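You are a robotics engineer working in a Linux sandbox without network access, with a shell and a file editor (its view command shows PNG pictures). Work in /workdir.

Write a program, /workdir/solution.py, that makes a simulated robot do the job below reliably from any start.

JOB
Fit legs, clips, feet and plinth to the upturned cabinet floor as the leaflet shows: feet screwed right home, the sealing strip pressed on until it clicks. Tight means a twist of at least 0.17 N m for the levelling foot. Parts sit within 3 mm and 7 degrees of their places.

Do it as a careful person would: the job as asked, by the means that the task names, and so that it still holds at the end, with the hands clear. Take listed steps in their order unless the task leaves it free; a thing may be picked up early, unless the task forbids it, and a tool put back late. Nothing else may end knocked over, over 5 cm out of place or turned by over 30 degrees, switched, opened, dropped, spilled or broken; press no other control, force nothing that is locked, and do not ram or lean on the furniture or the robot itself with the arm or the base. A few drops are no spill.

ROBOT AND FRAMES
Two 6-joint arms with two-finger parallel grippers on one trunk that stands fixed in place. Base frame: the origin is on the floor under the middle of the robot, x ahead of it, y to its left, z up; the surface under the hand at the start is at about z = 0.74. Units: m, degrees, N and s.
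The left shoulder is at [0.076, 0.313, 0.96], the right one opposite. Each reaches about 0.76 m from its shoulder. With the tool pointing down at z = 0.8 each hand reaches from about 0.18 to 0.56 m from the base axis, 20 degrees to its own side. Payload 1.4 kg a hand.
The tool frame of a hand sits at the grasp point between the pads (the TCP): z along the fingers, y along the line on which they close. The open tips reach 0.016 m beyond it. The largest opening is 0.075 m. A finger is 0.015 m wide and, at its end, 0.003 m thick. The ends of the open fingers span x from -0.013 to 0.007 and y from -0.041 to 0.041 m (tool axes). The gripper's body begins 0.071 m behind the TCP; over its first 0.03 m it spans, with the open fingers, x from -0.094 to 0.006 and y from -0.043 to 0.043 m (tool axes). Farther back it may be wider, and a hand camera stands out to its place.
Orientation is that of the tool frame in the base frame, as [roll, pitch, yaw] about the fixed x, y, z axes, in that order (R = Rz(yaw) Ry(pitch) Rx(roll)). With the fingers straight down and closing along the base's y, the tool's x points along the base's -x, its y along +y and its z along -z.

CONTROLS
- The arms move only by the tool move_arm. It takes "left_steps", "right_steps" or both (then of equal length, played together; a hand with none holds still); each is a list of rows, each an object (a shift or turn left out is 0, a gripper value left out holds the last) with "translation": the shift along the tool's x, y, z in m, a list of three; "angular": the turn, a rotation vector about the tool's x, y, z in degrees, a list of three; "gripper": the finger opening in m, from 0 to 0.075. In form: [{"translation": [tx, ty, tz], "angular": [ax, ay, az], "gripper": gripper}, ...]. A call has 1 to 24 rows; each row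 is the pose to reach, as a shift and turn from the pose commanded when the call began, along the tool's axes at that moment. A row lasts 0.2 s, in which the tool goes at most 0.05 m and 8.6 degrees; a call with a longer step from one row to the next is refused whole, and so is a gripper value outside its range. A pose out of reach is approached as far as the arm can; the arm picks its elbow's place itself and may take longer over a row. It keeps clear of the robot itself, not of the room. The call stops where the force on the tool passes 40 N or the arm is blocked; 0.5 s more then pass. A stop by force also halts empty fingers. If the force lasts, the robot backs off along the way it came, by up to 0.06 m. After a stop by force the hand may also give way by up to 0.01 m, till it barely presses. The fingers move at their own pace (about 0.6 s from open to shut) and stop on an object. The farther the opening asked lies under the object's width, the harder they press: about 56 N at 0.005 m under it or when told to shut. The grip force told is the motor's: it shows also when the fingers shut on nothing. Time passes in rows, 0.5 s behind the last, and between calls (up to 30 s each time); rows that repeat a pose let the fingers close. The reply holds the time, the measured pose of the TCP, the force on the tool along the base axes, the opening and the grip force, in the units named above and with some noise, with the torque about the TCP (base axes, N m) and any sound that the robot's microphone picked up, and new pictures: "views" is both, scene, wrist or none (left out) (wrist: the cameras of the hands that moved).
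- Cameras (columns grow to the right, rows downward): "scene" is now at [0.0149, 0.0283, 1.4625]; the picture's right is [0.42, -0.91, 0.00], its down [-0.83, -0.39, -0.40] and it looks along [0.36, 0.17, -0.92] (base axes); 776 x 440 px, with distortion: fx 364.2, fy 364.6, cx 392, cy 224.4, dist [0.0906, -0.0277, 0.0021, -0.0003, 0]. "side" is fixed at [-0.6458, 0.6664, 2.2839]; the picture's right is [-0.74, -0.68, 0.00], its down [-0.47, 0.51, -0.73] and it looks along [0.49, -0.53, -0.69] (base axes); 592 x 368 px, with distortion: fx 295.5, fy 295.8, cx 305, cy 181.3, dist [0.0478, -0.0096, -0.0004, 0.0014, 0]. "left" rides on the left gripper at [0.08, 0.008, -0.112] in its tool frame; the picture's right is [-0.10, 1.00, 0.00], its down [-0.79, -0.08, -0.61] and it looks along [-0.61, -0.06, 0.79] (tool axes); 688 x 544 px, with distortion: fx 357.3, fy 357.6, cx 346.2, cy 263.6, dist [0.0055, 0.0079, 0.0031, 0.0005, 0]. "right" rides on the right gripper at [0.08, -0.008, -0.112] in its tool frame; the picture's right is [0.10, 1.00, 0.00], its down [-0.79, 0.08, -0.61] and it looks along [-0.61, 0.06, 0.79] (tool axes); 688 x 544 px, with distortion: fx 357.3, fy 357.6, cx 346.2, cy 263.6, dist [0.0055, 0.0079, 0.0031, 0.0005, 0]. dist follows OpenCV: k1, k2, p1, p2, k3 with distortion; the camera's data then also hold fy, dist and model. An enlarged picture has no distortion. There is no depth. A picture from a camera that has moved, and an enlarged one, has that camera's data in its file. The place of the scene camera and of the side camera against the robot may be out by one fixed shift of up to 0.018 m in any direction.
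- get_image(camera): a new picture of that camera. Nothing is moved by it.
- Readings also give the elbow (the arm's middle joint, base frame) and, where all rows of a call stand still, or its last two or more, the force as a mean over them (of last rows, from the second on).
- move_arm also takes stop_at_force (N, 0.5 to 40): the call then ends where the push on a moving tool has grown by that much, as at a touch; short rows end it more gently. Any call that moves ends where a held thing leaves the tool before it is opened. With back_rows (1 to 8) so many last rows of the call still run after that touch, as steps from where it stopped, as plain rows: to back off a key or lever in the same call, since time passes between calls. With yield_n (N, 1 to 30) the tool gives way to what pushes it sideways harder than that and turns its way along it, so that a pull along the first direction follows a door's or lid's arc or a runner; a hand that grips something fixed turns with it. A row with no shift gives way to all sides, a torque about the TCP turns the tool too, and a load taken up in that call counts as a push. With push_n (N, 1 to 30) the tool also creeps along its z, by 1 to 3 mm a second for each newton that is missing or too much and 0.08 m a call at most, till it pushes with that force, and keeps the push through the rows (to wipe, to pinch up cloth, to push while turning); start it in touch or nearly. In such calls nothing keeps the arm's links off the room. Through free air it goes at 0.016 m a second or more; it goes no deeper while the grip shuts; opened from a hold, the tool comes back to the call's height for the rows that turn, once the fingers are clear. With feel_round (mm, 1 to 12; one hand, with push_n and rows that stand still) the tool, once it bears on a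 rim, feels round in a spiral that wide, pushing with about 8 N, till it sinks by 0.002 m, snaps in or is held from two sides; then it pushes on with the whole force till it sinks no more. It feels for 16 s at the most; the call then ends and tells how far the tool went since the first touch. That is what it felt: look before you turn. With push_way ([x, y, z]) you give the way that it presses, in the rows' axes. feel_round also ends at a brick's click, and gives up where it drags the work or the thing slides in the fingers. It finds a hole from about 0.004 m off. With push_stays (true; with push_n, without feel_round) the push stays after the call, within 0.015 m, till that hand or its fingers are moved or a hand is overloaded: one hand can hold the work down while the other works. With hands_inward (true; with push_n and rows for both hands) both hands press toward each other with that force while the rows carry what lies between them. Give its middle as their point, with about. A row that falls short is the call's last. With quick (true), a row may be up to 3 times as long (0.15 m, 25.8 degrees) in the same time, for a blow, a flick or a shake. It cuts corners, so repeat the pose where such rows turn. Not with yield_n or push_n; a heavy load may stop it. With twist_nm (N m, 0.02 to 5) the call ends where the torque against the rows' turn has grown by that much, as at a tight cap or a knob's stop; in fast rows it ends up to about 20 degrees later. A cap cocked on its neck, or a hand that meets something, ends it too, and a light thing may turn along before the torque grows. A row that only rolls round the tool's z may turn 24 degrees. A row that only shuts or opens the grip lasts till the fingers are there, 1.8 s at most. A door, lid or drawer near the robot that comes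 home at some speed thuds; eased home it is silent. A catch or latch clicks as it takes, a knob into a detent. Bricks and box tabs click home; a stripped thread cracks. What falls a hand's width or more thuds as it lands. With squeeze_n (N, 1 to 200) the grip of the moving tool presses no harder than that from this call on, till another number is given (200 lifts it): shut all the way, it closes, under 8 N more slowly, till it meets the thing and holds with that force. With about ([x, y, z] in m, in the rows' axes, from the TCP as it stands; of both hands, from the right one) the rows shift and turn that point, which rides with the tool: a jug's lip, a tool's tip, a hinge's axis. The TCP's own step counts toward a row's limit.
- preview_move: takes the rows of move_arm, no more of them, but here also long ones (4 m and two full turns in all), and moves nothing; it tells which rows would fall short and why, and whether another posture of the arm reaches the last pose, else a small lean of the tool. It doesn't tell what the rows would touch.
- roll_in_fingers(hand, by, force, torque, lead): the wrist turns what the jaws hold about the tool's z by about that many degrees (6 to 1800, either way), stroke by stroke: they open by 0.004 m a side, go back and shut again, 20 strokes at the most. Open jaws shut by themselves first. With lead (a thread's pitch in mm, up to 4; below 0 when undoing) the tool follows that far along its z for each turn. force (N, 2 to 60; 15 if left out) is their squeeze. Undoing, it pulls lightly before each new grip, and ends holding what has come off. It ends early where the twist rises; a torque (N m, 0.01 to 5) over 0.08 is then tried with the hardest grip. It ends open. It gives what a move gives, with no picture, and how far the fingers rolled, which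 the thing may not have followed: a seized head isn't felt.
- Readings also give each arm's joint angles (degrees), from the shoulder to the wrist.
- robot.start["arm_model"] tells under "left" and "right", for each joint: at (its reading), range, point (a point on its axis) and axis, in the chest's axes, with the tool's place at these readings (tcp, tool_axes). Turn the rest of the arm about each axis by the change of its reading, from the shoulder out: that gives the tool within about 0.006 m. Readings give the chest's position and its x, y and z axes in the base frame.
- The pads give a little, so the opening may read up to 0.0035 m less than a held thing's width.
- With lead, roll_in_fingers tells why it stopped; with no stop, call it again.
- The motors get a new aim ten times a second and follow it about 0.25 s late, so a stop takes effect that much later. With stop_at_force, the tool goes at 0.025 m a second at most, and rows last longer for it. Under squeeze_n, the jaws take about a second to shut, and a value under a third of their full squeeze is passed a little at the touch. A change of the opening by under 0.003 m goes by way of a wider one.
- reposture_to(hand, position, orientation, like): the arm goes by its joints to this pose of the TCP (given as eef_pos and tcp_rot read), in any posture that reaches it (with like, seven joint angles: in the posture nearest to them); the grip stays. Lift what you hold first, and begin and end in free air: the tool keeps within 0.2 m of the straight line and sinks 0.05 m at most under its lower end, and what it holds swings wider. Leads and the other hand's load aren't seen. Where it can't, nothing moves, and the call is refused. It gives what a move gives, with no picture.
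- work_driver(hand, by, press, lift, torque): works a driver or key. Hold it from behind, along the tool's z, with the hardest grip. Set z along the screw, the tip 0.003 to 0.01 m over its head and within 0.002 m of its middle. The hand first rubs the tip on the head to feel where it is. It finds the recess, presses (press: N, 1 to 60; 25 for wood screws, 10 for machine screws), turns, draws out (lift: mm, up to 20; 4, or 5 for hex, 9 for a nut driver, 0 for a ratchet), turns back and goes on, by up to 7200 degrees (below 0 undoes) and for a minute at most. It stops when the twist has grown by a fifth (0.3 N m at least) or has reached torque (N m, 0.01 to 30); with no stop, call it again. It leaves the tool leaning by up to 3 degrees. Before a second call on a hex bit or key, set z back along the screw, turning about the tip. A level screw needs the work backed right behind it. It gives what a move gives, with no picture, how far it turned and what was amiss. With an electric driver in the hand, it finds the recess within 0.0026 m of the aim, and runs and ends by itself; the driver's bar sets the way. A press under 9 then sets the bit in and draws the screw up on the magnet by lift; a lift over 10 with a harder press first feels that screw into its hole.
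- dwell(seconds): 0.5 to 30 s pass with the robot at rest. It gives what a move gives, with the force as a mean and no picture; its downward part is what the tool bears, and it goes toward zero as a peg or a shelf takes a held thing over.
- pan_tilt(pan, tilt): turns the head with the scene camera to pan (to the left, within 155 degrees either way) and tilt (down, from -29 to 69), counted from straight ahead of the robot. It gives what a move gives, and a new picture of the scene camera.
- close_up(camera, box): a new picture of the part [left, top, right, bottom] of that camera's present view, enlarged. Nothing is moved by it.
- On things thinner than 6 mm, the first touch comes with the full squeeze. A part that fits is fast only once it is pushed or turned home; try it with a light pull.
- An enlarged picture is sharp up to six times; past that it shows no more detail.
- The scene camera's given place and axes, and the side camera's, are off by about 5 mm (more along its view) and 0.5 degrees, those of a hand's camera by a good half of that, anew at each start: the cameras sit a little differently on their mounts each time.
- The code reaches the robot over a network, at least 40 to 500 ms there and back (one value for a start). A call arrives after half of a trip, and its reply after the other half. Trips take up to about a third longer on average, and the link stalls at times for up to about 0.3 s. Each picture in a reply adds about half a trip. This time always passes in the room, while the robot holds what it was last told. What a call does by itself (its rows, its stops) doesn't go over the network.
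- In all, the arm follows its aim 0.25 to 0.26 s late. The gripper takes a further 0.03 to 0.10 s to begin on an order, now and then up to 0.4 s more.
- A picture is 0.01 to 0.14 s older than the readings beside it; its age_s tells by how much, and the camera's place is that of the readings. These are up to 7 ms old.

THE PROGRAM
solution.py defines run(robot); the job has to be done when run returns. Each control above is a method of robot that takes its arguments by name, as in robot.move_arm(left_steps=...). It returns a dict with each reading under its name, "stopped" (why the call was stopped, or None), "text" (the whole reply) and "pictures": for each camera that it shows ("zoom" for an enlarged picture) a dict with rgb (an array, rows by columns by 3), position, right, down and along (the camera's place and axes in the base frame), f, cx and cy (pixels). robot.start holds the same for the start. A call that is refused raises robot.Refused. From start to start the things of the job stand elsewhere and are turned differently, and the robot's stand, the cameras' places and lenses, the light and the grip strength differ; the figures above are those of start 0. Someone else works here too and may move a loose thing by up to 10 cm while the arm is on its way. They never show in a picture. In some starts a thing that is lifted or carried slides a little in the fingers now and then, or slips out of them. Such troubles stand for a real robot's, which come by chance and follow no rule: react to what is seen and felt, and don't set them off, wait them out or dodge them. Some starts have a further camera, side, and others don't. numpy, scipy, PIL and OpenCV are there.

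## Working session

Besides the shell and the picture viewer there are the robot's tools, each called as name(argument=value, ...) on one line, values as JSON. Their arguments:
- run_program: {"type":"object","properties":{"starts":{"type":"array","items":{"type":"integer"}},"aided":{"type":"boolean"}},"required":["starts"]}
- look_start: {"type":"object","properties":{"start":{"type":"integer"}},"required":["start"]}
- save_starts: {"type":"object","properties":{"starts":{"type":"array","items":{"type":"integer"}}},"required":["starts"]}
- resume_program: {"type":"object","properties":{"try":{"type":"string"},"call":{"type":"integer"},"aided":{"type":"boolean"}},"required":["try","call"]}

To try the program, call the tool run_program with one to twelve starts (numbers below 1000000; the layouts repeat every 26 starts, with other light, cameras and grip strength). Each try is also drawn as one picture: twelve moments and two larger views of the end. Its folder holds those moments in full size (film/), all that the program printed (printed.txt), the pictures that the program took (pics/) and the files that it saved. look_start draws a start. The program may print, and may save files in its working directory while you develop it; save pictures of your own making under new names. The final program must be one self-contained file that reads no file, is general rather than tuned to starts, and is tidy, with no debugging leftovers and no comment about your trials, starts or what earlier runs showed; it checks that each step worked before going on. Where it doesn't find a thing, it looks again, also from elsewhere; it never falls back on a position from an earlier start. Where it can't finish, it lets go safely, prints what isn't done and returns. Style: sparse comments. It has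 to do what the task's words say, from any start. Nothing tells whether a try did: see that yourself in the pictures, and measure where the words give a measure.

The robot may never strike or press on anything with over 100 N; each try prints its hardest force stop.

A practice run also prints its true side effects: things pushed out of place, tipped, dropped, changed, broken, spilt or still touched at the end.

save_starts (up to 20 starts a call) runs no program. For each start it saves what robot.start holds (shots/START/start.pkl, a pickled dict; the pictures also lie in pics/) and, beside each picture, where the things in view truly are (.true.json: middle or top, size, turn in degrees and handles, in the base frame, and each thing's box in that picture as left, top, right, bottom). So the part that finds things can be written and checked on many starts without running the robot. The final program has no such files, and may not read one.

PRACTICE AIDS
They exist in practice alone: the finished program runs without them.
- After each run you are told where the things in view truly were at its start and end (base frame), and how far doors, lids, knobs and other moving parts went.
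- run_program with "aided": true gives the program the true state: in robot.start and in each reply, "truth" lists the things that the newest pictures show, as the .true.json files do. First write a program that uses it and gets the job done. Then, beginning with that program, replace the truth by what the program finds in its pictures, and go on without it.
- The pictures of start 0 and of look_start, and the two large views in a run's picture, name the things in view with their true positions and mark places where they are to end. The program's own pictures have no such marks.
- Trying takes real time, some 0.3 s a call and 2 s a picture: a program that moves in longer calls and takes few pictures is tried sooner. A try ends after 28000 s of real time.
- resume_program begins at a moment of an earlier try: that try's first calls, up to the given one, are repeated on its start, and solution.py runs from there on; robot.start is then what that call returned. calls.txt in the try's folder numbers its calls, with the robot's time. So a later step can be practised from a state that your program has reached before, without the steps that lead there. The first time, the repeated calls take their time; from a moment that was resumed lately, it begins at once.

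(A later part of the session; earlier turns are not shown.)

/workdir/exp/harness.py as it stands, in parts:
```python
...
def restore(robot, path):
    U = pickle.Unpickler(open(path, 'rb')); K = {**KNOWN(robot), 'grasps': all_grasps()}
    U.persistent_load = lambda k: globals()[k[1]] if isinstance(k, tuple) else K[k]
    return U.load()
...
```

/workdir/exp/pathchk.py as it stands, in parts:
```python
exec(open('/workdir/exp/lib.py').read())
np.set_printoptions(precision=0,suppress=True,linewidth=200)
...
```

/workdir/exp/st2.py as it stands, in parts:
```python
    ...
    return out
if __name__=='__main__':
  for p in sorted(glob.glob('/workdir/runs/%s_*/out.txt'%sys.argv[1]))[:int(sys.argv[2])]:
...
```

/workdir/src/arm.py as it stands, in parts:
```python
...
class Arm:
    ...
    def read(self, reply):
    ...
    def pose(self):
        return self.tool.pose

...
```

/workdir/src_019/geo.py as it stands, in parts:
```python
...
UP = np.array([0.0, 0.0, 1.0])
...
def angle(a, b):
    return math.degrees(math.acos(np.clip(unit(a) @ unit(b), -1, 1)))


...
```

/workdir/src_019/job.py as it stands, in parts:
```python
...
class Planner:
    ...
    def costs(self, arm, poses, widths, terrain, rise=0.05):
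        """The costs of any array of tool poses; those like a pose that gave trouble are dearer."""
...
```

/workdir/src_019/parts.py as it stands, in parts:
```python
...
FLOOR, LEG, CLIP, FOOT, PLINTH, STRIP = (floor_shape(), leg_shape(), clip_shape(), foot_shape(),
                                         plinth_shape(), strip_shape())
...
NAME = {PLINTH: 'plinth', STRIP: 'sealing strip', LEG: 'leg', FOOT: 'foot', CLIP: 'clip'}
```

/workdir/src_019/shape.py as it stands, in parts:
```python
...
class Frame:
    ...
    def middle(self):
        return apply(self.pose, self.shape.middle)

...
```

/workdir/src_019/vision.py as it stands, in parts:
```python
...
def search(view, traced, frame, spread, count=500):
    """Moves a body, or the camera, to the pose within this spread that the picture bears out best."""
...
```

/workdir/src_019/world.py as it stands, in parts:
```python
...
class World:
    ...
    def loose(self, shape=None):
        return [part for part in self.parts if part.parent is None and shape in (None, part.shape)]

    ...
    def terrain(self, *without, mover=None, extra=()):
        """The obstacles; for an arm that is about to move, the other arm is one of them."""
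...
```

run_program(starts=[0,2,5,7,15,16,17,18,21,23,24,25], aided=true)

```text
start 0: the program ran to its end; ended at 45 s after 18 calls; force stops 0; side effects: none; picture: runs/020_start0/film.png
truly, at the start (base frame, m): cabinet floor middle [0.352, 0.265, 0.759], turned -88.0 degrees; cabinet leg middle [0.529, 0.561, 0.787], turned 120.0 degrees; plinth clip middle [0.212, 0.585, 0.762], turned -68.0 degrees; cabinet leg middle [0.469, 0.013, 0.799], turned -153.0 degrees; plinth clip middle [0.197, 0.08, 0.758], turned 91.0 degrees; cabinet leg middle [0.407, 0.442, 0.76], turned 108.0 degrees; cabinet leg middle [0.285, 0.043, 0.8], turned 146.0 degrees; plinth middle [0.32, 0.663, 0.802], turned -179.0 degrees; levelling foot middle [0.324, 0.725, 0.755], turned 2.0 degrees; levelling foot middle [0.355, -0.203, 0.755], turned 159.0 degrees; levelling foot middle [0.361, 0.6, 0.767], turned -4.0 degrees; levelling foot middle [0.203, 0.0, 0.767], turned 112.0 degrees; sealing strip middle [0.308, -0.14, 0.759], turned 1.0 degrees; parts board middle [0.307, -0.055, 0.755], turned -89.0 degrees; parts board middle [0.321, 0.581, 0.756], turned -89.0 degrees
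truly, at the end (base frame, m): cabinet floor middle [0.352, 0.265, 0.759], turned -88.0 degrees; cabinet leg middle [0.529, 0.561, 0.787], turned 120.0 degrees; plinth clip middle [0.212, 0.585, 0.762], turned -68.0 degrees; cabinet leg middle [0.469, 0.013, 0.799], turned -153.0 degrees; plinth clip middle [0.197, 0.08, 0.758], turned 91.0 degrees; cabinet leg middle [0.407, 0.442, 0.76], turned 108.0 degrees; cabinet leg middle [0.285, 0.043, 0.8], turned 146.0 degrees; plinth middle [0.32, 0.663, 0.802], turned -179.0 degrees; levelling foot middle [0.324, 0.725, 0.755], turned 2.0 degrees; levelling foot middle [0.355, -0.203, 0.755], turned 159.0 degrees; levelling foot middle [0.361, 0.6, 0.767], turned -4.0 degrees; levelling foot middle [0.203, 0.0, 0.767], turned 112.0 degrees; sealing strip middle [0.308, -0.14, 0.759], turned 1.0 degrees; parts board middle [0.321, 0.581, 0.756], turned -89.0 degrees; parts board middle [0.307, -0.055, 0.755], turned -89.0 degrees
 cpu 25 extent [ 0.12 -0.35  0.94  0.88] missing {}

start 2: the program ran to its end; ended at 48 s after 18 calls; force stops 0; side effects: none; picture: runs/020_start2/film.png
truly, at the start (base frame, m): cabinet floor middle [0.395, 0.26, 0.759], turned -90.0 degrees; cabinet leg middle [0.431, 0.436, 0.76], turned -89.0 degrees; plinth clip middle [0.223, 0.555, 0.762], turned -100.0 degrees; cabinet leg middle [0.442, -0.023, 0.768], turned -95.0 degrees; plinth clip middle [0.211, 0.084, 0.759], turned -26.0 degrees; cabinet leg middle [0.334, 0.608, 0.799], turned -151.0 degrees; cabinet leg middle [0.332, 0.068, 0.799], turned -153.0 degrees; plinth middle [0.415, 0.786, 0.754], turned 163.0 degrees; levelling foot middle [0.456, 0.596, 0.767], turned 142.0 degrees; levelling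 foot middle [0.284, -0.078, 0.767], turned 103.0 degrees; levelling foot middle [0.262, 0.621, 0.767], turned 85.0 degrees; levelling foot middle [0.461, -0.194, 0.761], turned -81.0 degrees; sealing strip middle [0.375, -0.135, 0.759], turned 0.0 degrees; parts board middle [0.375, -0.05, 0.755], turned -90.0 degrees; parts board middle [0.377, 0.583, 0.756], turned -96.0 degrees
truly, at the end (base frame, m): cabinet floor middle [0.395, 0.26, 0.759], turned -90.0 degrees; cabinet leg middle [0.431, 0.436, 0.76], turned -89.0 degrees; plinth clip middle [0.223, 0.555, 0.762], turned -100.0 degrees; cabinet leg middle [0.442, -0.023, 0.768], turned -95.0 degrees; plinth clip middle [0.211, 0.084, 0.759], turned -26.0 degrees; cabinet leg middle [0.334, 0.608, 0.799], turned -151.0 degrees; cabinet leg middle [0.332, 0.068, 0.799], turned -153.0 degrees; plinth middle [0.415, 0.786, 0.754], turned 163.0 degrees; levelling foot middle [0.456, 0.596, 0.767], turned 142.0 degrees; levelling foot middle [0.284, -0.078, 0.767], turned 103.0 degrees; levelling foot middle [0.262, 0.621, 0.767], turned 85.0 degrees; levelling foot middle [0.461, -0.194, 0.761], turned -81.0 degrees; sealing strip middle [0.375, -0.135, 0.759], turned 0.0 degrees; parts board middle [0.377, 0.583, 0.756], turned -96.0 degrees; parts board middle [0.375, -0.05, 0.755], turned -90.0 degrees
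 cpu 32 extent [ 0.17 -0.35  0.99  0.89] missing {}

start 5: the program ran to its end; ended at 49 s after 18 calls; force stops 0; side effects: none; picture: runs/020_start5/film.png
truly, at the start (base frame, m): cabinet floor middle [0.444, 0.198, 0.759], turned -91.0 degrees; cabinet leg middle [0.622, 0.498, 0.787], turned -55.0 degrees; plinth clip middle [0.357, 0.481, 0.762], turned -65.0 degrees; cabinet leg middle [0.54, -0.015, 0.801], turned -90.0 degrees; plinth clip middle [0.354, -0.033, 0.762], turned -34.0 degrees; cabinet leg middle [0.465, 0.371, 0.756], turned -84.0 degrees; cabinet leg middle [0.445, -0.015, 0.801], turned -90.0 degrees; plinth middle [0.405, 0.744, 0.754], turned -10.0 degrees; levelling foot middle [0.54, 0.476, 0.767], turned 68.0 degrees; levelling foot middle [0.577, -0.113, 0.767], turned 115.0 degrees; levelling foot middle [0.238, 0.526, 0.762], turned -137.0 degrees; levelling foot middle [0.477, -0.111, 0.767], turned 103.0 degrees; sealing strip middle [0.432, -0.222, 0.759], turned 174.0 degrees; parts board middle [0.425, 0.52, 0.756], turned -90.0 degrees; parts board middle [0.425, -0.1, 0.755], turned -90.0 degrees
truly, at the end (base frame, m): cabinet floor middle [0.444, 0.198, 0.759], turned -91.0 degrees; cabinet leg middle [0.622, 0.498, 0.787], turned -55.0 degrees; plinth clip middle [0.357, 0.481, 0.762], turned -65.0 degrees; cabinet leg middle [0.54, -0.015, 0.801], turned -90.0 degrees; plinth clip middle [0.354, -0.033, 0.762], turned -34.0 degrees; cabinet leg middle [0.465, 0.371, 0.756], turned -84.0 degrees; cabinet leg middle [0.445, -0.015, 0.801], turned -90.0 degrees; plinth middle [0.405, 0.744, 0.754], turned -10.0 degrees; levelling foot middle [0.54, 0.476, 0.767], turned 68.0 degrees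; levelling foot middle [0.577, -0.113, 0.767], turned 115.0 degrees; levelling foot middle [0.238, 0.526, 0.762], turned -137.0 degrees; levelling foot middle [0.477, -0.111, 0.767], turned 103.0 degrees; sealing strip middle [0.432, -0.222, 0.759], turned 174.0 degrees; parts board middle [0.425, -0.1, 0.755], turned -90.0 degrees; parts board middle [0.425, 0.52, 0.756], turned -90.0 degrees
 cpu 33 extent [ 0.22 -0.41  1.03  0.83] missing {}

start 7: the program ran to its end; ended at 134 s after 33 calls; force stops 0; side effects: none; picture: runs/020_start7/film.png
truly, at the start (base frame, m): cabinet floor middle [0.346, 0.151, 0.759], turned -88.0 degrees; cabinet leg middle [0.433, 0.431, 0.768], turned 12.0 degrees; plinth clip middle [0.211, 0.364, 0.762], turned 131.0 degrees; cabinet leg middle [0.447, -0.127, 0.799], turned 162.0 degrees; plinth clip middle [0.28, -0.195, 0.762], turned -40.0 degrees; cabinet leg middle [0.283, 0.347, 0.799], turned 97.0 degrees; cabinet leg middle [0.308, -0.064, 0.799], turned 1.0 degrees; plinth middle [0.325, 0.552, 0.802], turned 180.0 degrees; levelling foot middle [0.563, 0.422, 0.755], turned 133.0 degrees; levelling foot middle [0.521, -0.121, 0.755], turned -76.0 degrees; levelling foot middle [0.316, 0.457, 0.767], turned -94.0 degrees; levelling foot middle [0.389, -0.311, 0.761], turned 75.0 degrees; sealing strip middle [0.343, -0.255, 0.759], turned 2.0 degrees; parts board middle [0.325, 0.47, 0.756], turned -90.0 degrees; parts board middle [0.34, -0.17, 0.755], turned -88.0 degrees
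truly, at the end (base frame, m): cabinet floor middle [0.346, 0.151, 0.759], turned -88.0 degrees; cabinet leg middle [0.433, 0.431, 0.768], turned 12.0 degrees; plinth clip middle [0.211, 0.364, 0.762], turned 131.0 degrees; cabinet leg middle [0.447, -0.127, 0.799], turned 162.0 degrees; plinth clip middle [0.28, -0.195, 0.762], turned -40.0 degrees; cabinet leg middle [0.283, 0.347, 0.799], turned 97.0 degrees; cabinet leg middle [0.308, -0.064, 0.799], turned 1.0 degrees; plinth middle [0.325, 0.552, 0.802], turned 180.0 degrees; levelling foot middle [0.563, 0.422, 0.755], turned 133.0 degrees; levelling foot middle [0.521, -0.121, 0.755], turned -76.0 degrees; levelling foot middle [0.316, 0.457, 0.767], turned -94.0 degrees; levelling foot middle [0.389, -0.311, 0.761], turned 75.0 degrees; sealing strip middle [0.343, -0.255, 0.759], turned 2.0 degrees; parts board middle [0.34, -0.17, 0.755], turned -88.0 degrees; parts board middle [0.325, 0.47, 0.756], turned -90.0 degrees
 cpu 42 extent [ 0.11 -0.47  0.93  0.78] missing {'foot': 1}

start 15: the program ran to its end; ended at 40 s after 17 calls; force stops 0; side effects: none; picture: runs/020_start15/film.png
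truly, at the start (base frame, m): cabinet floor middle [0.439, 0.095, 0.759], turned -174.0 degrees; cabinet leg middle [0.585, 0.31, 0.799], turned -136.0 degrees; plinth clip middle [0.313, 0.388, 0.762], turned -46.0 degrees; cabinet leg middle [0.668, -0.128, 0.756], turned 89.0 degrees; plinth clip middle [0.369, -0.205, 0.762], turned -87.0 degrees; cabinet leg middle [0.461, 0.249, 0.767], turned 76.0 degrees; cabinet leg middle [0.395, -0.14, 0.799], turned -108.0 degrees; plinth middle [0.412, 0.615, 0.754], turned 5.0 degrees; levelling foot middle [0.607, 0.47, 0.762], turned 100.0 degrees; levelling foot middle [0.619, -0.192, 0.762], turned 136.0 degrees; levelling foot middle [0.485, 0.316, 0.767], turned 0.0 degrees; levelling foot middle [0.509, -0.202, 0.767], turned -35.0 degrees; sealing strip middle [0.414, -0.389, 0.747], turned -5.0 degrees; parts board middle [0.422, -0.211, 0.755], turned -91.0 degrees; parts board middle [0.425, 0.42, 0.756], turned -90.0 degrees
truly, at the end (base frame, m): cabinet floor middle [0.439, 0.095, 0.759], turned -174.0 degrees; cabinet leg middle [0.585, 0.31, 0.799], turned -136.0 degrees; plinth clip middle [0.313, 0.388, 0.762], turned -46.0 degrees; cabinet leg middle [0.668, -0.128, 0.756], turned 89.0 degrees; plinth clip middle [0.369, -0.205, 0.762], turned -87.0 degrees; cabinet leg middle [0.461, 0.249, 0.767], turned 76.0 degrees; cabinet leg middle [0.395, -0.14, 0.799], turned -108.0 degrees; plinth middle [0.412, 0.615, 0.754], turned 5.0 degrees; levelling foot middle [0.607, 0.47, 0.762], turned 100.0 degrees; levelling foot middle [0.619, -0.192, 0.762], turned 136.0 degrees; levelling foot middle [0.485, 0.316, 0.767], turned 0.0 degrees; levelling foot middle [0.509, -0.202, 0.767], turned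 -35.0 degrees; sealing strip middle [0.414, -0.389, 0.747], turned -5.0 degrees; parts board middle [0.422, -0.211, 0.755], turned -91.0 degrees; parts board middle [0.425, 0.42, 0.756], turned -90.0 degrees
 cpu 29 extent [ 0.2  -0.52  1.02  0.72] missing {}

start 16: the program ran to its end; ended at 49 s after 19 calls; force stops 0; side effects: none; picture: runs/020_start16/film.png
truly, at the start (base frame, m): cabinet floor middle [0.429, 0.215, 0.759], turned -91.0 degrees; cabinet leg middle [0.584, 0.516, 0.787], turned -107.0 degrees; plinth clip middle [0.305, 0.477, 0.762], turned 28.0 degrees; cabinet leg middle [0.58, -0.045, 0.787], turned 101.0 degrees; plinth clip middle [0.279, 0.007, 0.762], turned -116.0 degrees; cabinet leg middle [0.395, 0.435, 0.801], turned -90.0 degrees; cabinet leg middle [0.457, 0.057, 0.771], turned -29.0 degrees; plinth middle [0.381, 0.708, 0.79], turned 20.0 degrees; levelling foot middle [0.571, 0.585, 0.762], turned -95.0 degrees; levelling foot middle [0.296, -0.096, 0.767], turned -178.0 degrees; levelling foot middle [0.235, 0.573, 0.767], turned 28.0 degrees; levelling foot middle [0.226, -0.172, 0.767], turned -62.0 degrees; sealing strip middle [0.438, -0.228, 0.758], turned 157.0 degrees; parts board middle [0.353, -0.093, 0.755], turned -93.0 degrees; parts board middle [0.375, 0.52, 0.756], turned -90.0 degrees
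truly, at the end (base frame, m): cabinet floor middle [0.429, 0.215, 0.759], turned -91.0 degrees; cabinet leg middle [0.584, 0.516, 0.787], turned -107.0 degrees; plinth clip middle [0.305, 0.477, 0.762], turned 28.0 degrees; cabinet leg middle [0.58, -0.045, 0.787], turned 101.0 degrees; plinth clip middle [0.279, 0.007, 0.762], turned -116.0 degrees; cabinet leg middle [0.395, 0.435, 0.801], turned -90.0 degrees; cabinet leg middle [0.457, 0.057, 0.771], turned -29.0 degrees; plinth middle [0.381, 0.708, 0.79], turned 20.0 degrees; levelling foot middle [0.571, 0.585, 0.762], turned -95.0 degrees; levelling foot middle [0.296, -0.096, 0.767], turned -178.0 degrees; levelling foot middle [0.235, 0.573, 0.767], turned 28.0 degrees; levelling foot middle [0.226, -0.172, 0.767], turned -62.0 degrees; sealing strip middle [0.438, -0.228, 0.758], turned 157.0 degrees; parts board middle [0.353, -0.093, 0.755], turned -93.0 degrees; parts board middle [0.375, 0.52, 0.756], turned -90.0 degrees
 cpu 31 extent [ 0.17 -0.42  0.99  0.83] missing {}

start 17: the program ran to its end; ended at 51 s after 19 calls; force stops 0; side effects: none; picture: runs/020_start17/film.png
truly, at the start (base frame, m): cabinet floor middle [0.401, 0.252, 0.759], turned -89.0 degrees; cabinet leg middle [0.489, 0.533, 0.799], turned -179.0 degrees; plinth clip middle [0.301, 0.574, 0.762], turned -83.0 degrees; cabinet leg middle [0.458, 0.053, 0.799], turned -23.0 degrees; plinth clip middle [0.208, 0.028, 0.759], turned -84.0 degrees; cabinet leg middle [0.44, 0.413, 0.77], turned -15.0 degrees; cabinet leg middle [0.369, -0.01, 0.8], turned -178.0 degrees; plinth middle [0.375, 0.652, 0.802], turned 180.0 degrees; levelling foot middle [0.367, 0.748, 0.755], turned -49.0 degrees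; levelling foot middle [0.58, -0.102, 0.755], turned -146.0 degrees; levelling foot middle [0.416, 0.55, 0.767], turned 80.0 degrees; levelling foot middle [0.572, -0.022, 0.755], turned -101.0 degrees; sealing strip middle [0.373, -0.164, 0.759], turned 154.0 degrees; parts board middle [0.38, -0.056, 0.755], turned -92.0 degrees; parts board middle [0.375, 0.57, 0.756], turned -90.0 degrees
truly, at the end (base frame, m): cabinet floor middle [0.401, 0.252, 0.759], turned -89.0 degrees; cabinet leg middle [0.489, 0.533, 0.799], turned -179.0 degrees; plinth clip middle [0.301, 0.574, 0.762], turned -83.0 degrees; cabinet leg middle [0.458, 0.053, 0.799], turned -23.0 degrees; plinth clip middle [0.208, 0.028, 0.759], turned -84.0 degrees; cabinet leg middle [0.44, 0.413, 0.77], turned -15.0 degrees; cabinet leg middle [0.369, -0.01, 0.8], turned -178.0 degrees; plinth middle [0.375, 0.652, 0.802], turned 180.0 degrees; levelling foot middle [0.367, 0.748, 0.755], turned -49.0 degrees; levelling foot middle [0.58, -0.102, 0.755], turned -146.0 degrees; levelling foot middle [0.416, 0.55, 0.767], turned 80.0 degrees; levelling foot middle [0.572, -0.022, 0.755], turned -101.0 degrees; sealing strip middle [0.373, -0.164, 0.759], turned 154.0 degrees; parts board middle [0.375, 0.57, 0.756], turned -90.0 degrees; parts board middle [0.38, -0.056, 0.755], turned -92.0 degrees
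 cpu 27 extent [ 0.16 -0.36  0.98  0.88] missing {}

start 18: the program ran to its end; ended at 52 s after 19 calls; force stops 0; side effects: none; picture: runs/020_start18/film.png
truly, at the start (base frame, m): cabinet floor middle [0.502, 0.232, 0.759], turned -92.0 degrees; cabinet leg middle [0.595, 0.49, 0.801], turned -84.0 degrees; plinth clip middle [0.307, 0.436, 0.758], turned 102.0 degrees; cabinet leg middle [0.517, -0.06, 0.768], turned -96.0 degrees; plinth clip middle [0.395, -0.035, 0.762], turned -58.0 degrees; cabinet leg middle [0.439, 0.469, 0.799], turned -100.0 degrees; cabinet leg middle [0.458, -0.126, 0.768], turned 62.0 degrees; plinth middle [0.383, 0.697, 0.801], turned -85.0 degrees; levelling foot middle [0.619, 0.564, 0.767], turned 145.0 degrees; levelling foot middle [0.498, -0.163, 0.767], turned -120.0 degrees; levelling foot middle [0.493, 0.563, 0.767], turned -84.0 degrees; levelling foot middle [0.667, -0.058, 0.755], turned 76.0 degrees; sealing strip middle [0.532, -0.272, 0.747], turned -172.0 degrees; parts board middle [0.473, 0.564, 0.756], turned -84.0 degrees; parts board middle [0.472, -0.107, 0.755], turned -87.0 degrees
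truly, at the end (base frame, m): cabinet floor middle [0.502, 0.232, 0.759], turned -92.0 degrees; cabinet leg middle [0.595, 0.49, 0.801], turned -84.0 degrees; plinth clip middle [0.307, 0.436, 0.758], turned 102.0 degrees; cabinet leg middle [0.517, -0.06, 0.768], turned -96.0 degrees; plinth clip middle [0.395, -0.035, 0.762], turned -58.0 degrees; cabinet leg middle [0.439, 0.469, 0.799], turned -100.0 degrees; cabinet leg middle [0.458, -0.126, 0.768], turned 62.0 degrees; plinth middle [0.383, 0.697, 0.801], turned -85.0 degrees; levelling foot middle [0.619, 0.564, 0.767], turned 145.0 degrees; levelling foot middle [0.498, -0.163, 0.767], turned -120.0 degrees; levelling foot middle [0.493, 0.563, 0.767], turned -84.0 degrees; levelling foot middle [0.667, -0.058, 0.755], turned 76.0 degrees; sealing strip middle [0.532, -0.272, 0.747], turned -172.0 degrees; parts board middle [0.472, -0.107, 0.755], turned -87.0 degrees; parts board middle [0.473, 0.564, 0.756], turned -84.0 degrees
 cpu 25 extent [ 0.25 -0.41  1.07  0.83] missing {}

start 21: the program ran to its end; ended at 45 s after 17 calls; force stops 0; side effects: none; picture: runs/020_start21/film.png
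truly, at the start (base frame, m): cabinet floor middle [0.501, 0.16, 0.759], turned -87.0 degrees; cabinet leg middle [0.683, 0.415, 0.787], turned 140.0 degrees; plinth clip middle [0.382, 0.385, 0.762], turned 97.0 degrees; cabinet leg middle [0.676, -0.1, 0.787], turned -73.0 degrees; plinth clip middle [0.44, -0.086, 0.762], turned -80.0 degrees; cabinet leg middle [0.565, 0.459, 0.799], turned -38.0 degrees; cabinet leg middle [0.562, -0.061, 0.783], turned 140.0 degrees; plinth middle [0.454, 0.555, 0.802], turned -175.0 degrees; levelling foot middle [0.414, 0.614, 0.755], turned -109.0 degrees; levelling foot middle [0.518, -0.166, 0.767], turned 136.0 degrees; levelling foot middle [0.41, 0.49, 0.767], turned 169.0 degrees; levelling foot middle [0.465, -0.326, 0.755], turned 149.0 degrees; sealing strip middle [0.522, -0.261, 0.759], turned -180.0 degrees; parts board middle [0.475, -0.15, 0.755], turned -90.0 degrees; parts board middle [0.461, 0.473, 0.756], turned -85.0 degrees
truly, at the end (base frame, m): cabinet floor middle [0.501, 0.16, 0.759], turned -87.0 degrees; cabinet leg middle [0.683, 0.415, 0.787], turned 140.0 degrees; plinth clip middle [0.382, 0.385, 0.762], turned 97.0 degrees; cabinet leg middle [0.676, -0.1, 0.787], turned -73.0 degrees; plinth clip middle [0.44, -0.086, 0.762], turned -80.0 degrees; cabinet leg middle [0.565, 0.459, 0.799], turned -38.0 degrees; cabinet leg middle [0.562, -0.061, 0.783], turned 140.0 degrees; plinth middle [0.454, 0.555, 0.802], turned -175.0 degrees; levelling foot middle [0.414, 0.614, 0.755], turned -109.0 degrees; levelling foot middle [0.518, -0.166, 0.767], turned 136.0 degrees; levelling foot middle [0.41, 0.49, 0.767], turned 169.0 degrees; levelling foot middle [0.465, -0.326, 0.755], turned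 149.0 degrees; sealing strip middle [0.522, -0.261, 0.759], turned -180.0 degrees; parts board middle [0.475, -0.15, 0.755], turned -90.0 degrees; parts board middle [0.461, 0.473, 0.756], turned -85.0 degrees
 cpu 27 extent [ 0.25 -0.46  1.07  0.78] missing {}

start 23: the program ran to its end; ended at 138 s after 36 calls; force stops 0; side effects: none; picture: runs/020_start23/film.png
truly, at the start (base frame, m): cabinet floor middle [0.364, 0.158, 0.759], turned -89.0 degrees; cabinet leg middle [0.556, 0.502, 0.756], turned 55.0 degrees; plinth clip middle [0.198, 0.425, 0.762], turned -60.0 degrees; cabinet leg middle [0.44, -0.065, 0.801], turned -90.0 degrees; plinth clip middle [0.204, -0.046, 0.762], turned -31.0 degrees; cabinet leg middle [0.298, 0.421, 0.8], turned 132.0 degrees; cabinet leg middle [0.345, 0.006, 0.771], turned 1.0 degrees; plinth middle [0.345, 0.577, 0.802], turned 171.0 degrees; levelling foot middle [0.384, 0.632, 0.761], turned 90.0 degrees; levelling foot middle [0.302, -0.151, 0.767], turned 9.0 degrees; levelling foot middle [0.39, 0.472, 0.767], turned 33.0 degrees; levelling foot middle [0.271, -0.039, 0.767], turned -90.0 degrees; sealing strip middle [0.347, -0.259, 0.759], turned -14.0 degrees; parts board middle [0.325, -0.15, 0.755], turned -90.0 degrees; parts board middle [0.332, 0.496, 0.756], turned -99.0 degrees
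truly, at the end (base frame, m): cabinet floor middle [0.364, 0.158, 0.759], turned -89.0 degrees; cabinet leg middle [0.556, 0.502, 0.756], turned 55.0 degrees; plinth clip middle [0.198, 0.425, 0.762], turned -60.0 degrees; cabinet leg middle [0.44, -0.065, 0.801], turned -90.0 degrees; plinth clip middle [0.204, -0.046, 0.762], turned -31.0 degrees; cabinet leg middle [0.298, 0.421, 0.8], turned 132.0 degrees; cabinet leg middle [0.345, 0.006, 0.771], turned 1.0 degrees; plinth middle [0.345, 0.577, 0.802], turned 171.0 degrees; levelling foot middle [0.384, 0.632, 0.761], turned 90.0 degrees; levelling foot middle [0.302, -0.151, 0.767], turned 9.0 degrees; levelling foot middle [0.39, 0.472, 0.767], turned 33.0 degrees; levelling foot middle [0.271, -0.039, 0.767], turned -90.0 degrees; sealing strip middle [0.347, -0.259, 0.759], turned -14.0 degrees; parts board middle [0.325, -0.15, 0.755], turned -90.0 degrees; parts board middle [0.332, 0.496, 0.756], turned -99.0 degrees
 cpu 52 extent [ 0.11 -0.46  0.93  0.78] missing {}

start 24: the program ran to its end; ended at 44 s after 17 calls; force stops 0; side effects: none; picture: runs/020_start24/film.png
truly, at the start (base frame, m): cabinet floor middle [0.345, 0.26, 0.759], turned -90.0 degrees; cabinet leg middle [0.398, 0.417, 0.772], turned 87.0 degrees; plinth clip middle [0.202, 0.581, 0.762], turned -17.0 degrees; cabinet leg middle [0.392, 0.067, 0.799], turned -60.0 degrees; plinth clip middle [0.185, 0.016, 0.762], turned 15.0 degrees; cabinet leg middle [0.25, 0.47, 0.768], turned -64.0 degrees; cabinet leg middle [0.285, 0.003, 0.799], turned 145.0 degrees; plinth middle [0.325, 0.652, 0.802], turned 180.0 degrees; levelling foot middle [0.52, 0.59, 0.755], turned 129.0 degrees; levelling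 foot middle [0.477, 0.016, 0.767], turned -165.0 degrees; levelling foot middle [0.325, 0.744, 0.755], turned -150.0 degrees; levelling foot middle [0.295, -0.213, 0.755], turned -70.0 degrees; sealing strip middle [0.261, -0.124, 0.759], turned -176.0 degrees; parts board middle [0.315, -0.054, 0.755], turned -90.0 degrees; parts board middle [0.325, 0.57, 0.756], turned -90.0 degrees
truly, at the end (base frame, m): cabinet floor middle [0.345, 0.26, 0.759], turned -90.0 degrees; cabinet leg middle [0.398, 0.417, 0.772], turned 87.0 degrees; plinth clip middle [0.202, 0.581, 0.762], turned -17.0 degrees; cabinet leg middle [0.392, 0.067, 0.799], turned -60.0 degrees; plinth clip middle [0.185, 0.016, 0.762], turned 15.0 degrees; cabinet leg middle [0.25, 0.47, 0.768], turned -64.0 degrees; cabinet leg middle [0.285, 0.003, 0.799], turned 145.0 degrees; plinth middle [0.325, 0.652, 0.802], turned 180.0 degrees; levelling foot middle [0.52, 0.59, 0.755], turned 129.0 degrees; levelling foot middle [0.477, 0.016, 0.767], turned -165.0 degrees; levelling foot middle [0.325, 0.744, 0.755], turned -150.0 degrees; levelling foot middle [0.295, -0.213, 0.755], turned -70.0 degrees; sealing strip middle [0.261, -0.124, 0.759], turned -176.0 degrees; parts board middle [0.325, 0.57, 0.756], turned -90.0 degrees; parts board middle [0.315, -0.054, 0.755], turned -90.0 degrees
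 cpu 28 extent [ 0.11 -0.35  0.94  0.9 ] missing {}

start 25: the program ran to its end; ended at 53 s after 19 calls; force stops 0; side effects: none; picture: runs/020_start25/film.png
truly, at the start (base frame, m): cabinet floor middle [0.509, 0.255, 0.759], turned -92.0 degrees; cabinet leg middle [0.66, 0.41, 0.765], turned -163.0 degrees; plinth clip middle [0.337, 0.495, 0.762], turned 16.0 degrees; cabinet leg middle [0.578, 0.038, 0.801], turned -91.0 degrees; plinth clip middle [0.267, 0.044, 0.75], turned 90.0 degrees; cabinet leg middle [0.4, 0.426, 0.759], turned -77.0 degrees; cabinet leg middle [0.391, 0.013, 0.799], turned -104.0 degrees; plinth middle [0.492, 0.774, 0.754], turned 1.0 degrees; levelling foot middle [0.626, 0.546, 0.767], turned -85.0 degrees; levelling foot middle [0.625, -0.097, 0.767], turned -42.0 degrees; levelling foot middle [0.362, 0.608, 0.767], turned -3.0 degrees; levelling foot middle [0.523, -0.207, 0.755], turned -32.0 degrees; sealing strip middle [0.415, -0.112, 0.759], turned 176.0 degrees; parts board middle [0.462, -0.046, 0.755], turned -91.0 degrees; parts board middle [0.485, 0.574, 0.756], turned -89.0 degrees
truly, at the end (base frame, m): cabinet floor middle [0.509, 0.255, 0.759], turned -92.0 degrees; cabinet leg middle [0.66, 0.41, 0.765], turned -163.0 degrees; plinth clip middle [0.337, 0.495, 0.762], turned 16.0 degrees; cabinet leg middle [0.578, 0.038, 0.801], turned -91.0 degrees; plinth clip middle [0.267, 0.044, 0.75], turned 90.0 degrees; cabinet leg middle [0.4, 0.426, 0.759], turned -77.0 degrees; cabinet leg middle [0.391, 0.013, 0.799], turned -104.0 degrees; plinth middle [0.492, 0.774, 0.754], turned 1.0 degrees; levelling foot middle [0.626, 0.546, 0.767], turned -85.0 degrees; levelling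 foot middle [0.625, -0.097, 0.767], turned -42.0 degrees; levelling foot middle [0.362, 0.608, 0.767], turned -3.0 degrees; levelling foot middle [0.523, -0.207, 0.755], turned -32.0 degrees; sealing strip middle [0.415, -0.112, 0.759], turned 176.0 degrees; parts board middle [0.462, -0.046, 0.755], turned -91.0 degrees
 cpu 32 extent [ 0.26 -0.37  1.09  0.88] missing {}
```

```bash
cd /workdir && for s in 0 2 5 7 15 16 17 18 21 23 24 25; do python3 - $s <<'E'
import sys,re,numpy as np
s=sys.argv[1]; L=open(f'/workdir/runs/020_start{s}/out.txt').read().split('REPORT')[-1].split('\n')[1:]
o=[]
for l in L:
    m=re.search(r'\]\s+([a-z ]+) \[(.*?)\] truth: d \[(.*?)\] tilt (\d+)/(\d+)',l)
    if m:
        d=np.array(m[3].split(),float); a,b=int(m[4]),int(m[5]); dt=abs(a-b)
        if m[1]=='clip': dt=min(dt,abs(180-a-b))
        if np.linalg.norm(d)>9 or dt>14: o.append(f'{m[1]} {np.array(m[2].split(),float).round(2)} d{d} {a}/{b}')
print(s,'; '.join(o))
E
done
cat > exp/feas.py <<'E'
exec(open('/workdir/exp/lib.py').read())
np.set_printoptions(precision=2,suppress=True,linewidth=200)
def first_cp(s):
    for r in ('020','019','018'):
        c=sorted(glob.glob(f'/workdir/runs/{r}_start{s}/cp*.pkl'))
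        if c: return c[0]
ORDER=[LEG,CLIP,FOOT,PLINTH,STRIP]
if __name__=='__main__':
  for s in (eval(sys.argv[1]) if len(sys.argv)>1 else range(26)):
    p=first_cp(s)
    if not p: continue
    job=restore(None,p); w=job.world; o=[]
    for k,shape in enumerate(ORDER):
        for part in w.loose(shape):
            ter=w.terrain(part,*[q for q in w.parts if ORDER.index(q.shape)<k]); G=job.planner.grasps[shape]
            c=min(job.planner.costs(a,part.pose@G.poses,G.widths,ter).min() for a in w.arms.values())
            if c>14: o.append('%s %s t%.0f %.0f'%(NAME[shape],part.middle[:2].round(2),angle(part.pose[:3,2],UP),c))
    print(s,'; '.join(o),flush=True)
E
python3 exp/feas.py
```

```text
0 
2 
5 leg [ 0.49 -0.09  0.77] d[-39.  76.  33.] 0/94
7 leg [0.54 0.4  0.79] d[-107.   28.  -18.] 94/27
15 
16 
17 
18 
21 
23 
24 sealing strip [ 0.29 -0.11  0.76] d[-18.  -2.   3.] 0/0
25 leg [0.67 0.42 0.76] d[-8. -6.  7.] 92/94; foot [ 0.63 -0.1   0.76] d[-3. 10.  7.] 0/22
0 leg [0.41 0.45] t96 inf; clip [0.21 0.09] t26 inf
1 leg [0.73 0.41] t93 inf; leg [ 0.42 -0.01] t97 inf; leg [0.58 0.47] t94 inf
2 leg [0.44 0.45] t102 inf; plinth [0.43 0.79] t90 inf
3 leg [0.57 0.03] t96 inf; leg [0.56 0.35] t87 inf
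4 
5 leg [0.47 0.37] t93 inf; plinth [0.41 0.75] t90 inf
6 plinth [0.47 0.75] t90 inf
7 
8 leg [0.58 0.43] t95 inf
9 
10 leg [ 0.49 -0.  ] t101 inf
11 foot [0.55 0.66] t1 inf
12 
13 leg [0.5  0.45] t104 inf
15 leg [ 0.66 -0.14] t94 inf; plinth [0.4  0.61] t90 inf; sealing strip [ 0.41 -0.4 ] t177 inf
16 
17 
18 leg [ 0.51 -0.06] t92 inf; leg [ 0.45 -0.13] t95 inf
19 
20 
21 
23 
24 sealing strip [ 0.29 -0.11] t0 inf
25 leg [0.41 0.43] t100 inf; leg [0.67 0.42] t94 inf; plinth [0.5  0.78] t90 inf
```

```bash
cd /workdir && cat tools/ter.py; python3 tools/ter.py 020_start0:0.41,0.45 019_start1:0.73,0.41 019_start1:0.42,-0.01 019_start1:0.58,0.47 020_start2:0.44,0.45 019_start3:0.57,0.03 019_start3:0.56,0.35 020_start5:0.47,0.37 019_start8:0.58,0.43 019_start10:0.49,0 019_start13:0.5,0.45 020_start15:0.66,-0.14 020_start18:0.51,-0.06 020_start25:0.41,0.43 020_start25:0.67,0.42 020_start0:0.21,0.09
```

```text
exec(open('/workdir/exp/lib.py').read())
def termap(job,part,half=0.14,px=400):
    w=job.world; c=part.middle; u=np.linspace(half,-half,px); pts=np.stack(np.meshgrid(c[0]+u,c[1]+u,indexing='ij'),-1)
    h=w.terrain(part).height(pts)-TABLE_Z; hp=Terrain([part],[w.slab]).height(pts)-TABLE_Z
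    im=cv2.applyColorMap(np.clip(np.sqrt(np.maximum(h,0)/0.15)*255,0,255).astype(np.uint8),cv2.COLORMAP_VIRIDIS)[...,::-1].copy()
    im[hp>0.001]=np.stack([255+0*hp,np.clip(hp*4000,0,255),np.clip(hp*4000,0,255)],-1)[hp>0.001]
    return im
if __name__=='__main__':
    ims=[]
    for a in sys.argv[1:]:
        run,xy=a.split(':'); path=sorted(glob.glob(f'/workdir/runs/{run}/cp*.pkl'))[-1] if '.pkl' not in run else '/workdir/runs/'+run
        job=restore(None,path); p=min(job.world.parts,key=lambda q:np.linalg.norm(q.middle[:2]-eval(xy)))
        im=termap(job,p); cv2.putText(im,a[4:],(4,16),0,.5,(255,255,255),1); ims.append(im)
    tile(ims,4)
```

View /workdir/out/a.png

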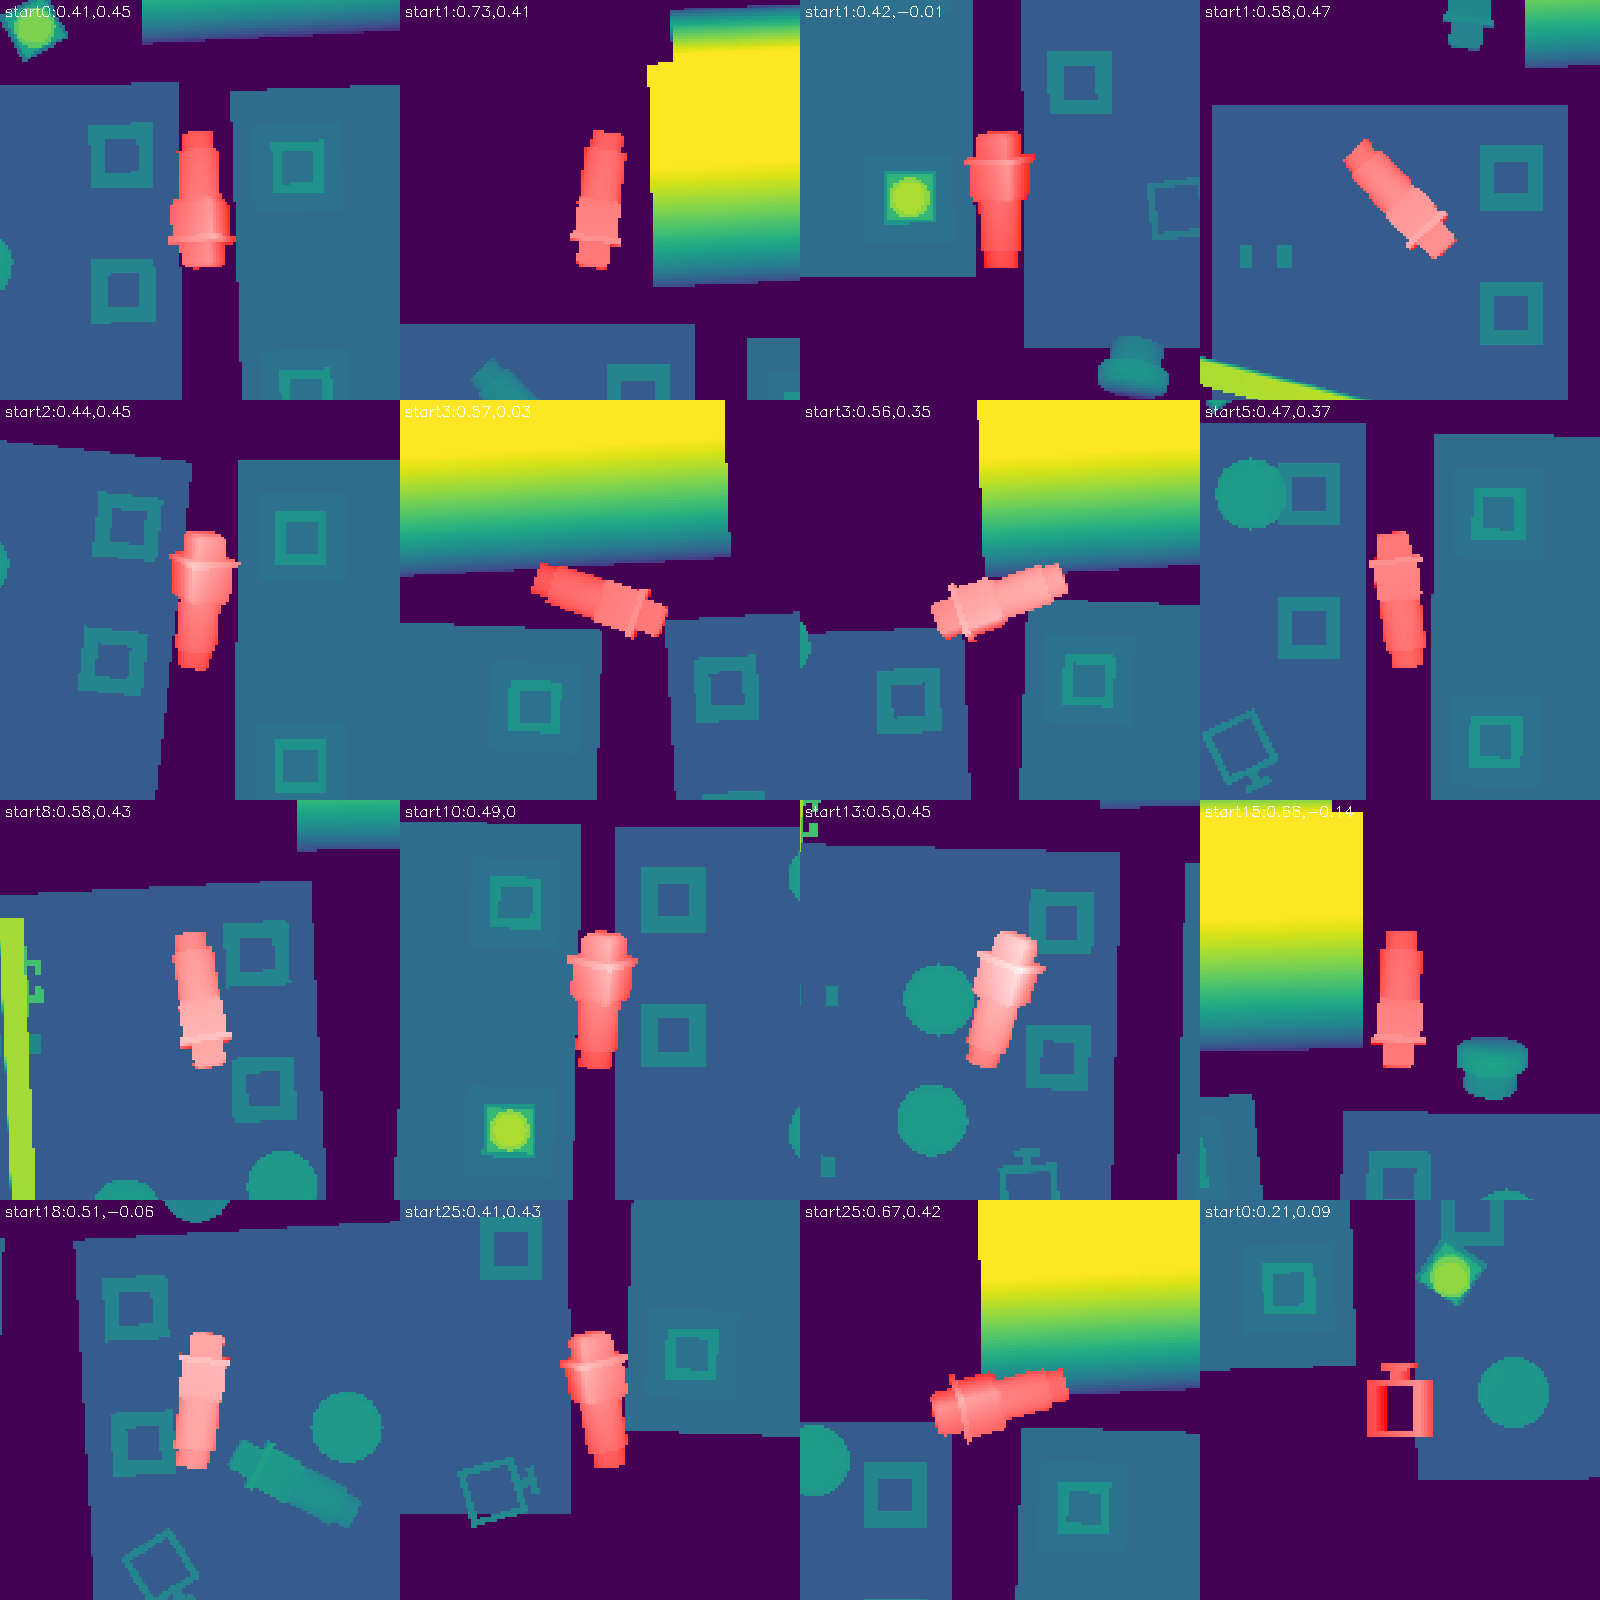

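```bash
cd /workdir && for a in "020_start2 0.43,0.79" "019_start6 0.47,0.75" "020_start15 0.41,-0.4" "020_start24 0.29,-0.11" "020_start0 0.21,0.09" "018_start11 0.55,0.66"; do python3 exp/why.py $a | tr -s ' ' | awk 'NR==1{print $1,$2,$3,$4,$5} /^left|^right/{if($3>0){print; k=2} else k=0; next} k>0{print; k--}'; done; python3 tools/ter.py 020_start2:0.43,0.79 019_start6:0.47,0.75 020_start24:0.29,-0.11 018_start11:0.55,0.66
```

```text
plinth [0.43 0.79 0.76] axes
left reach 25 head 332 level 2 r&h 25 r&l 0 h&l 2 cost 0
 [-60. -8. 14.] z [ 0.3 0.95 -0.01] y [-0. 0.01 1. ] room 12 head 38 lev -16 [ 33. 87. 79. -75. -40. 89.]
 [-45. -8. 14.] z [ 0.3 0.95 -0.01] y [-0. 0.01 1. ] room 10 head 38 lev -16 [ 35. 86. 82. -77. -39. 89.]
plinth [0.47 0.75 0.75] axes
left reach 43 head 332 level 0 r&h 43 r&l 0 h&l 0 cost 0
 [105. 18.2 37. ] z [ 0. -0.01 -1. ] y [ 0.99 -0.13 0. ] room -34 head 38 lev -12 [ 53. 65. 53. 64. -2. 152.]
 [-60. -8. 14.] z [ 0.13 0.99 -0.01] y [-0. 0.01 1. ] room 19 head 38 lev -16 [ 25. 99. 48. -55. -59. 91.]
sealing strip [ 0.41 -0.4
right reach 143 head 857 level 0 r&h 140 r&l 0 h&l 0 cost 0
 [-72.67 0. 0.31] z [ 0.27 -0.07 -0.96] y [ 0.08 1. -0.05] room 64 head 38 lev -4 [-12. 46. 95. 24. -0. -4.]
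 [-47.67 0. -3.69] z [ 0.27 -0.07 -0.96] y [ 0.08 1. -0.05] room 68 head 38 lev -4 [-13. 41. 103. 20. -0. -4.]
sealing strip [ 0.29 -0.11
left reach 275 head 677 level 0 r&h 103 r&l 0 h&l 0 cost 0
 [-45.5 -0. 12.79] z [-0.5 -0.04 -0.87] y [ 0.09 -1. 0. ] room 3 head 10 lev -4 [-63. 61. 63. 67. 27. 115.]
 [-45.5 -0. 14.79] z [-0.5 -0.04 -0.87] y [ 0.09 -1. 0. ] room 3 head 10 lev -4 [-63. 61. 63. 67. 27. 115.]
right reach 217 head 677 level 0 r&h 94 r&l 0 h&l 0 cost 0
 [-95.5 0. 12.79] z [-0.5 -0.04 -0.87] y [-0.09 1. -0. ] room 43 head 11 lev -4 [ 38. 41. 119. 44. -14. 31.]
 [-95.5 0. 14.79] z [-0.5 -0.04 -0.87] y [-0.09 1. -0. ] room 42 head 9 lev -4 [ 38. 41. 119. 44. -14. 31.]
clip [0.21 0.09 0.76] axes
left reach 194 head 426 level 86 r&h 29 r&l 37 h&l 1 cost 0
 [-0. -1.22 23.89] z [-0.16 -0.43 -0.89] y [-0.01 0.9 -0.43] room 34 head -7 lev 2 [-35. 23. 141. 11. 25. -36.]
 [-0. -1.22 20.89] z [-0.16 -0.43 -0.89] y [-0.01 0.9 -0.43] room 34 head -9 lev -4 [-35. 24. 141. 11. 25. -37.]
right reach 157 head 426 level 86 r&h 0 r&l 46 h&l 1 cost 0
 [-0. -1.22 23.89] z [-0.16 -0.43 -0.89] y [-0.01 0.9 -0.43] room -8 head -7 lev 2 [65. 78. 33. 96. 0. 70.]
 [-0. -1.22 20.89] z [-0.16 -0.43 -0.89] y [-0.01 0.9 -0.43] room -7 head -9 lev -4 [65. 78. 35. 95. 0. 70.]
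foot [0.55 0.66 0.76] axes
left reach 69 head 912 level 37 r&h 69 r&l 0 h&l 37 cost 0
 [-5.46 1.46 31.66] z [ 0.64 -0.27 -0.72] y [-0.4 -0.92 -0.01] room 2 head 38 lev 7 [ 51. 86. 28. 50. 40. -110.]
 [-2.05 0.55 26.12] z [ 0.64 -0.27 -0.72] y [-0.4 -0.92 -0.01] room 1 head 38 lev 7 [ 51. 87. 26. 50. 40. -111.]
```

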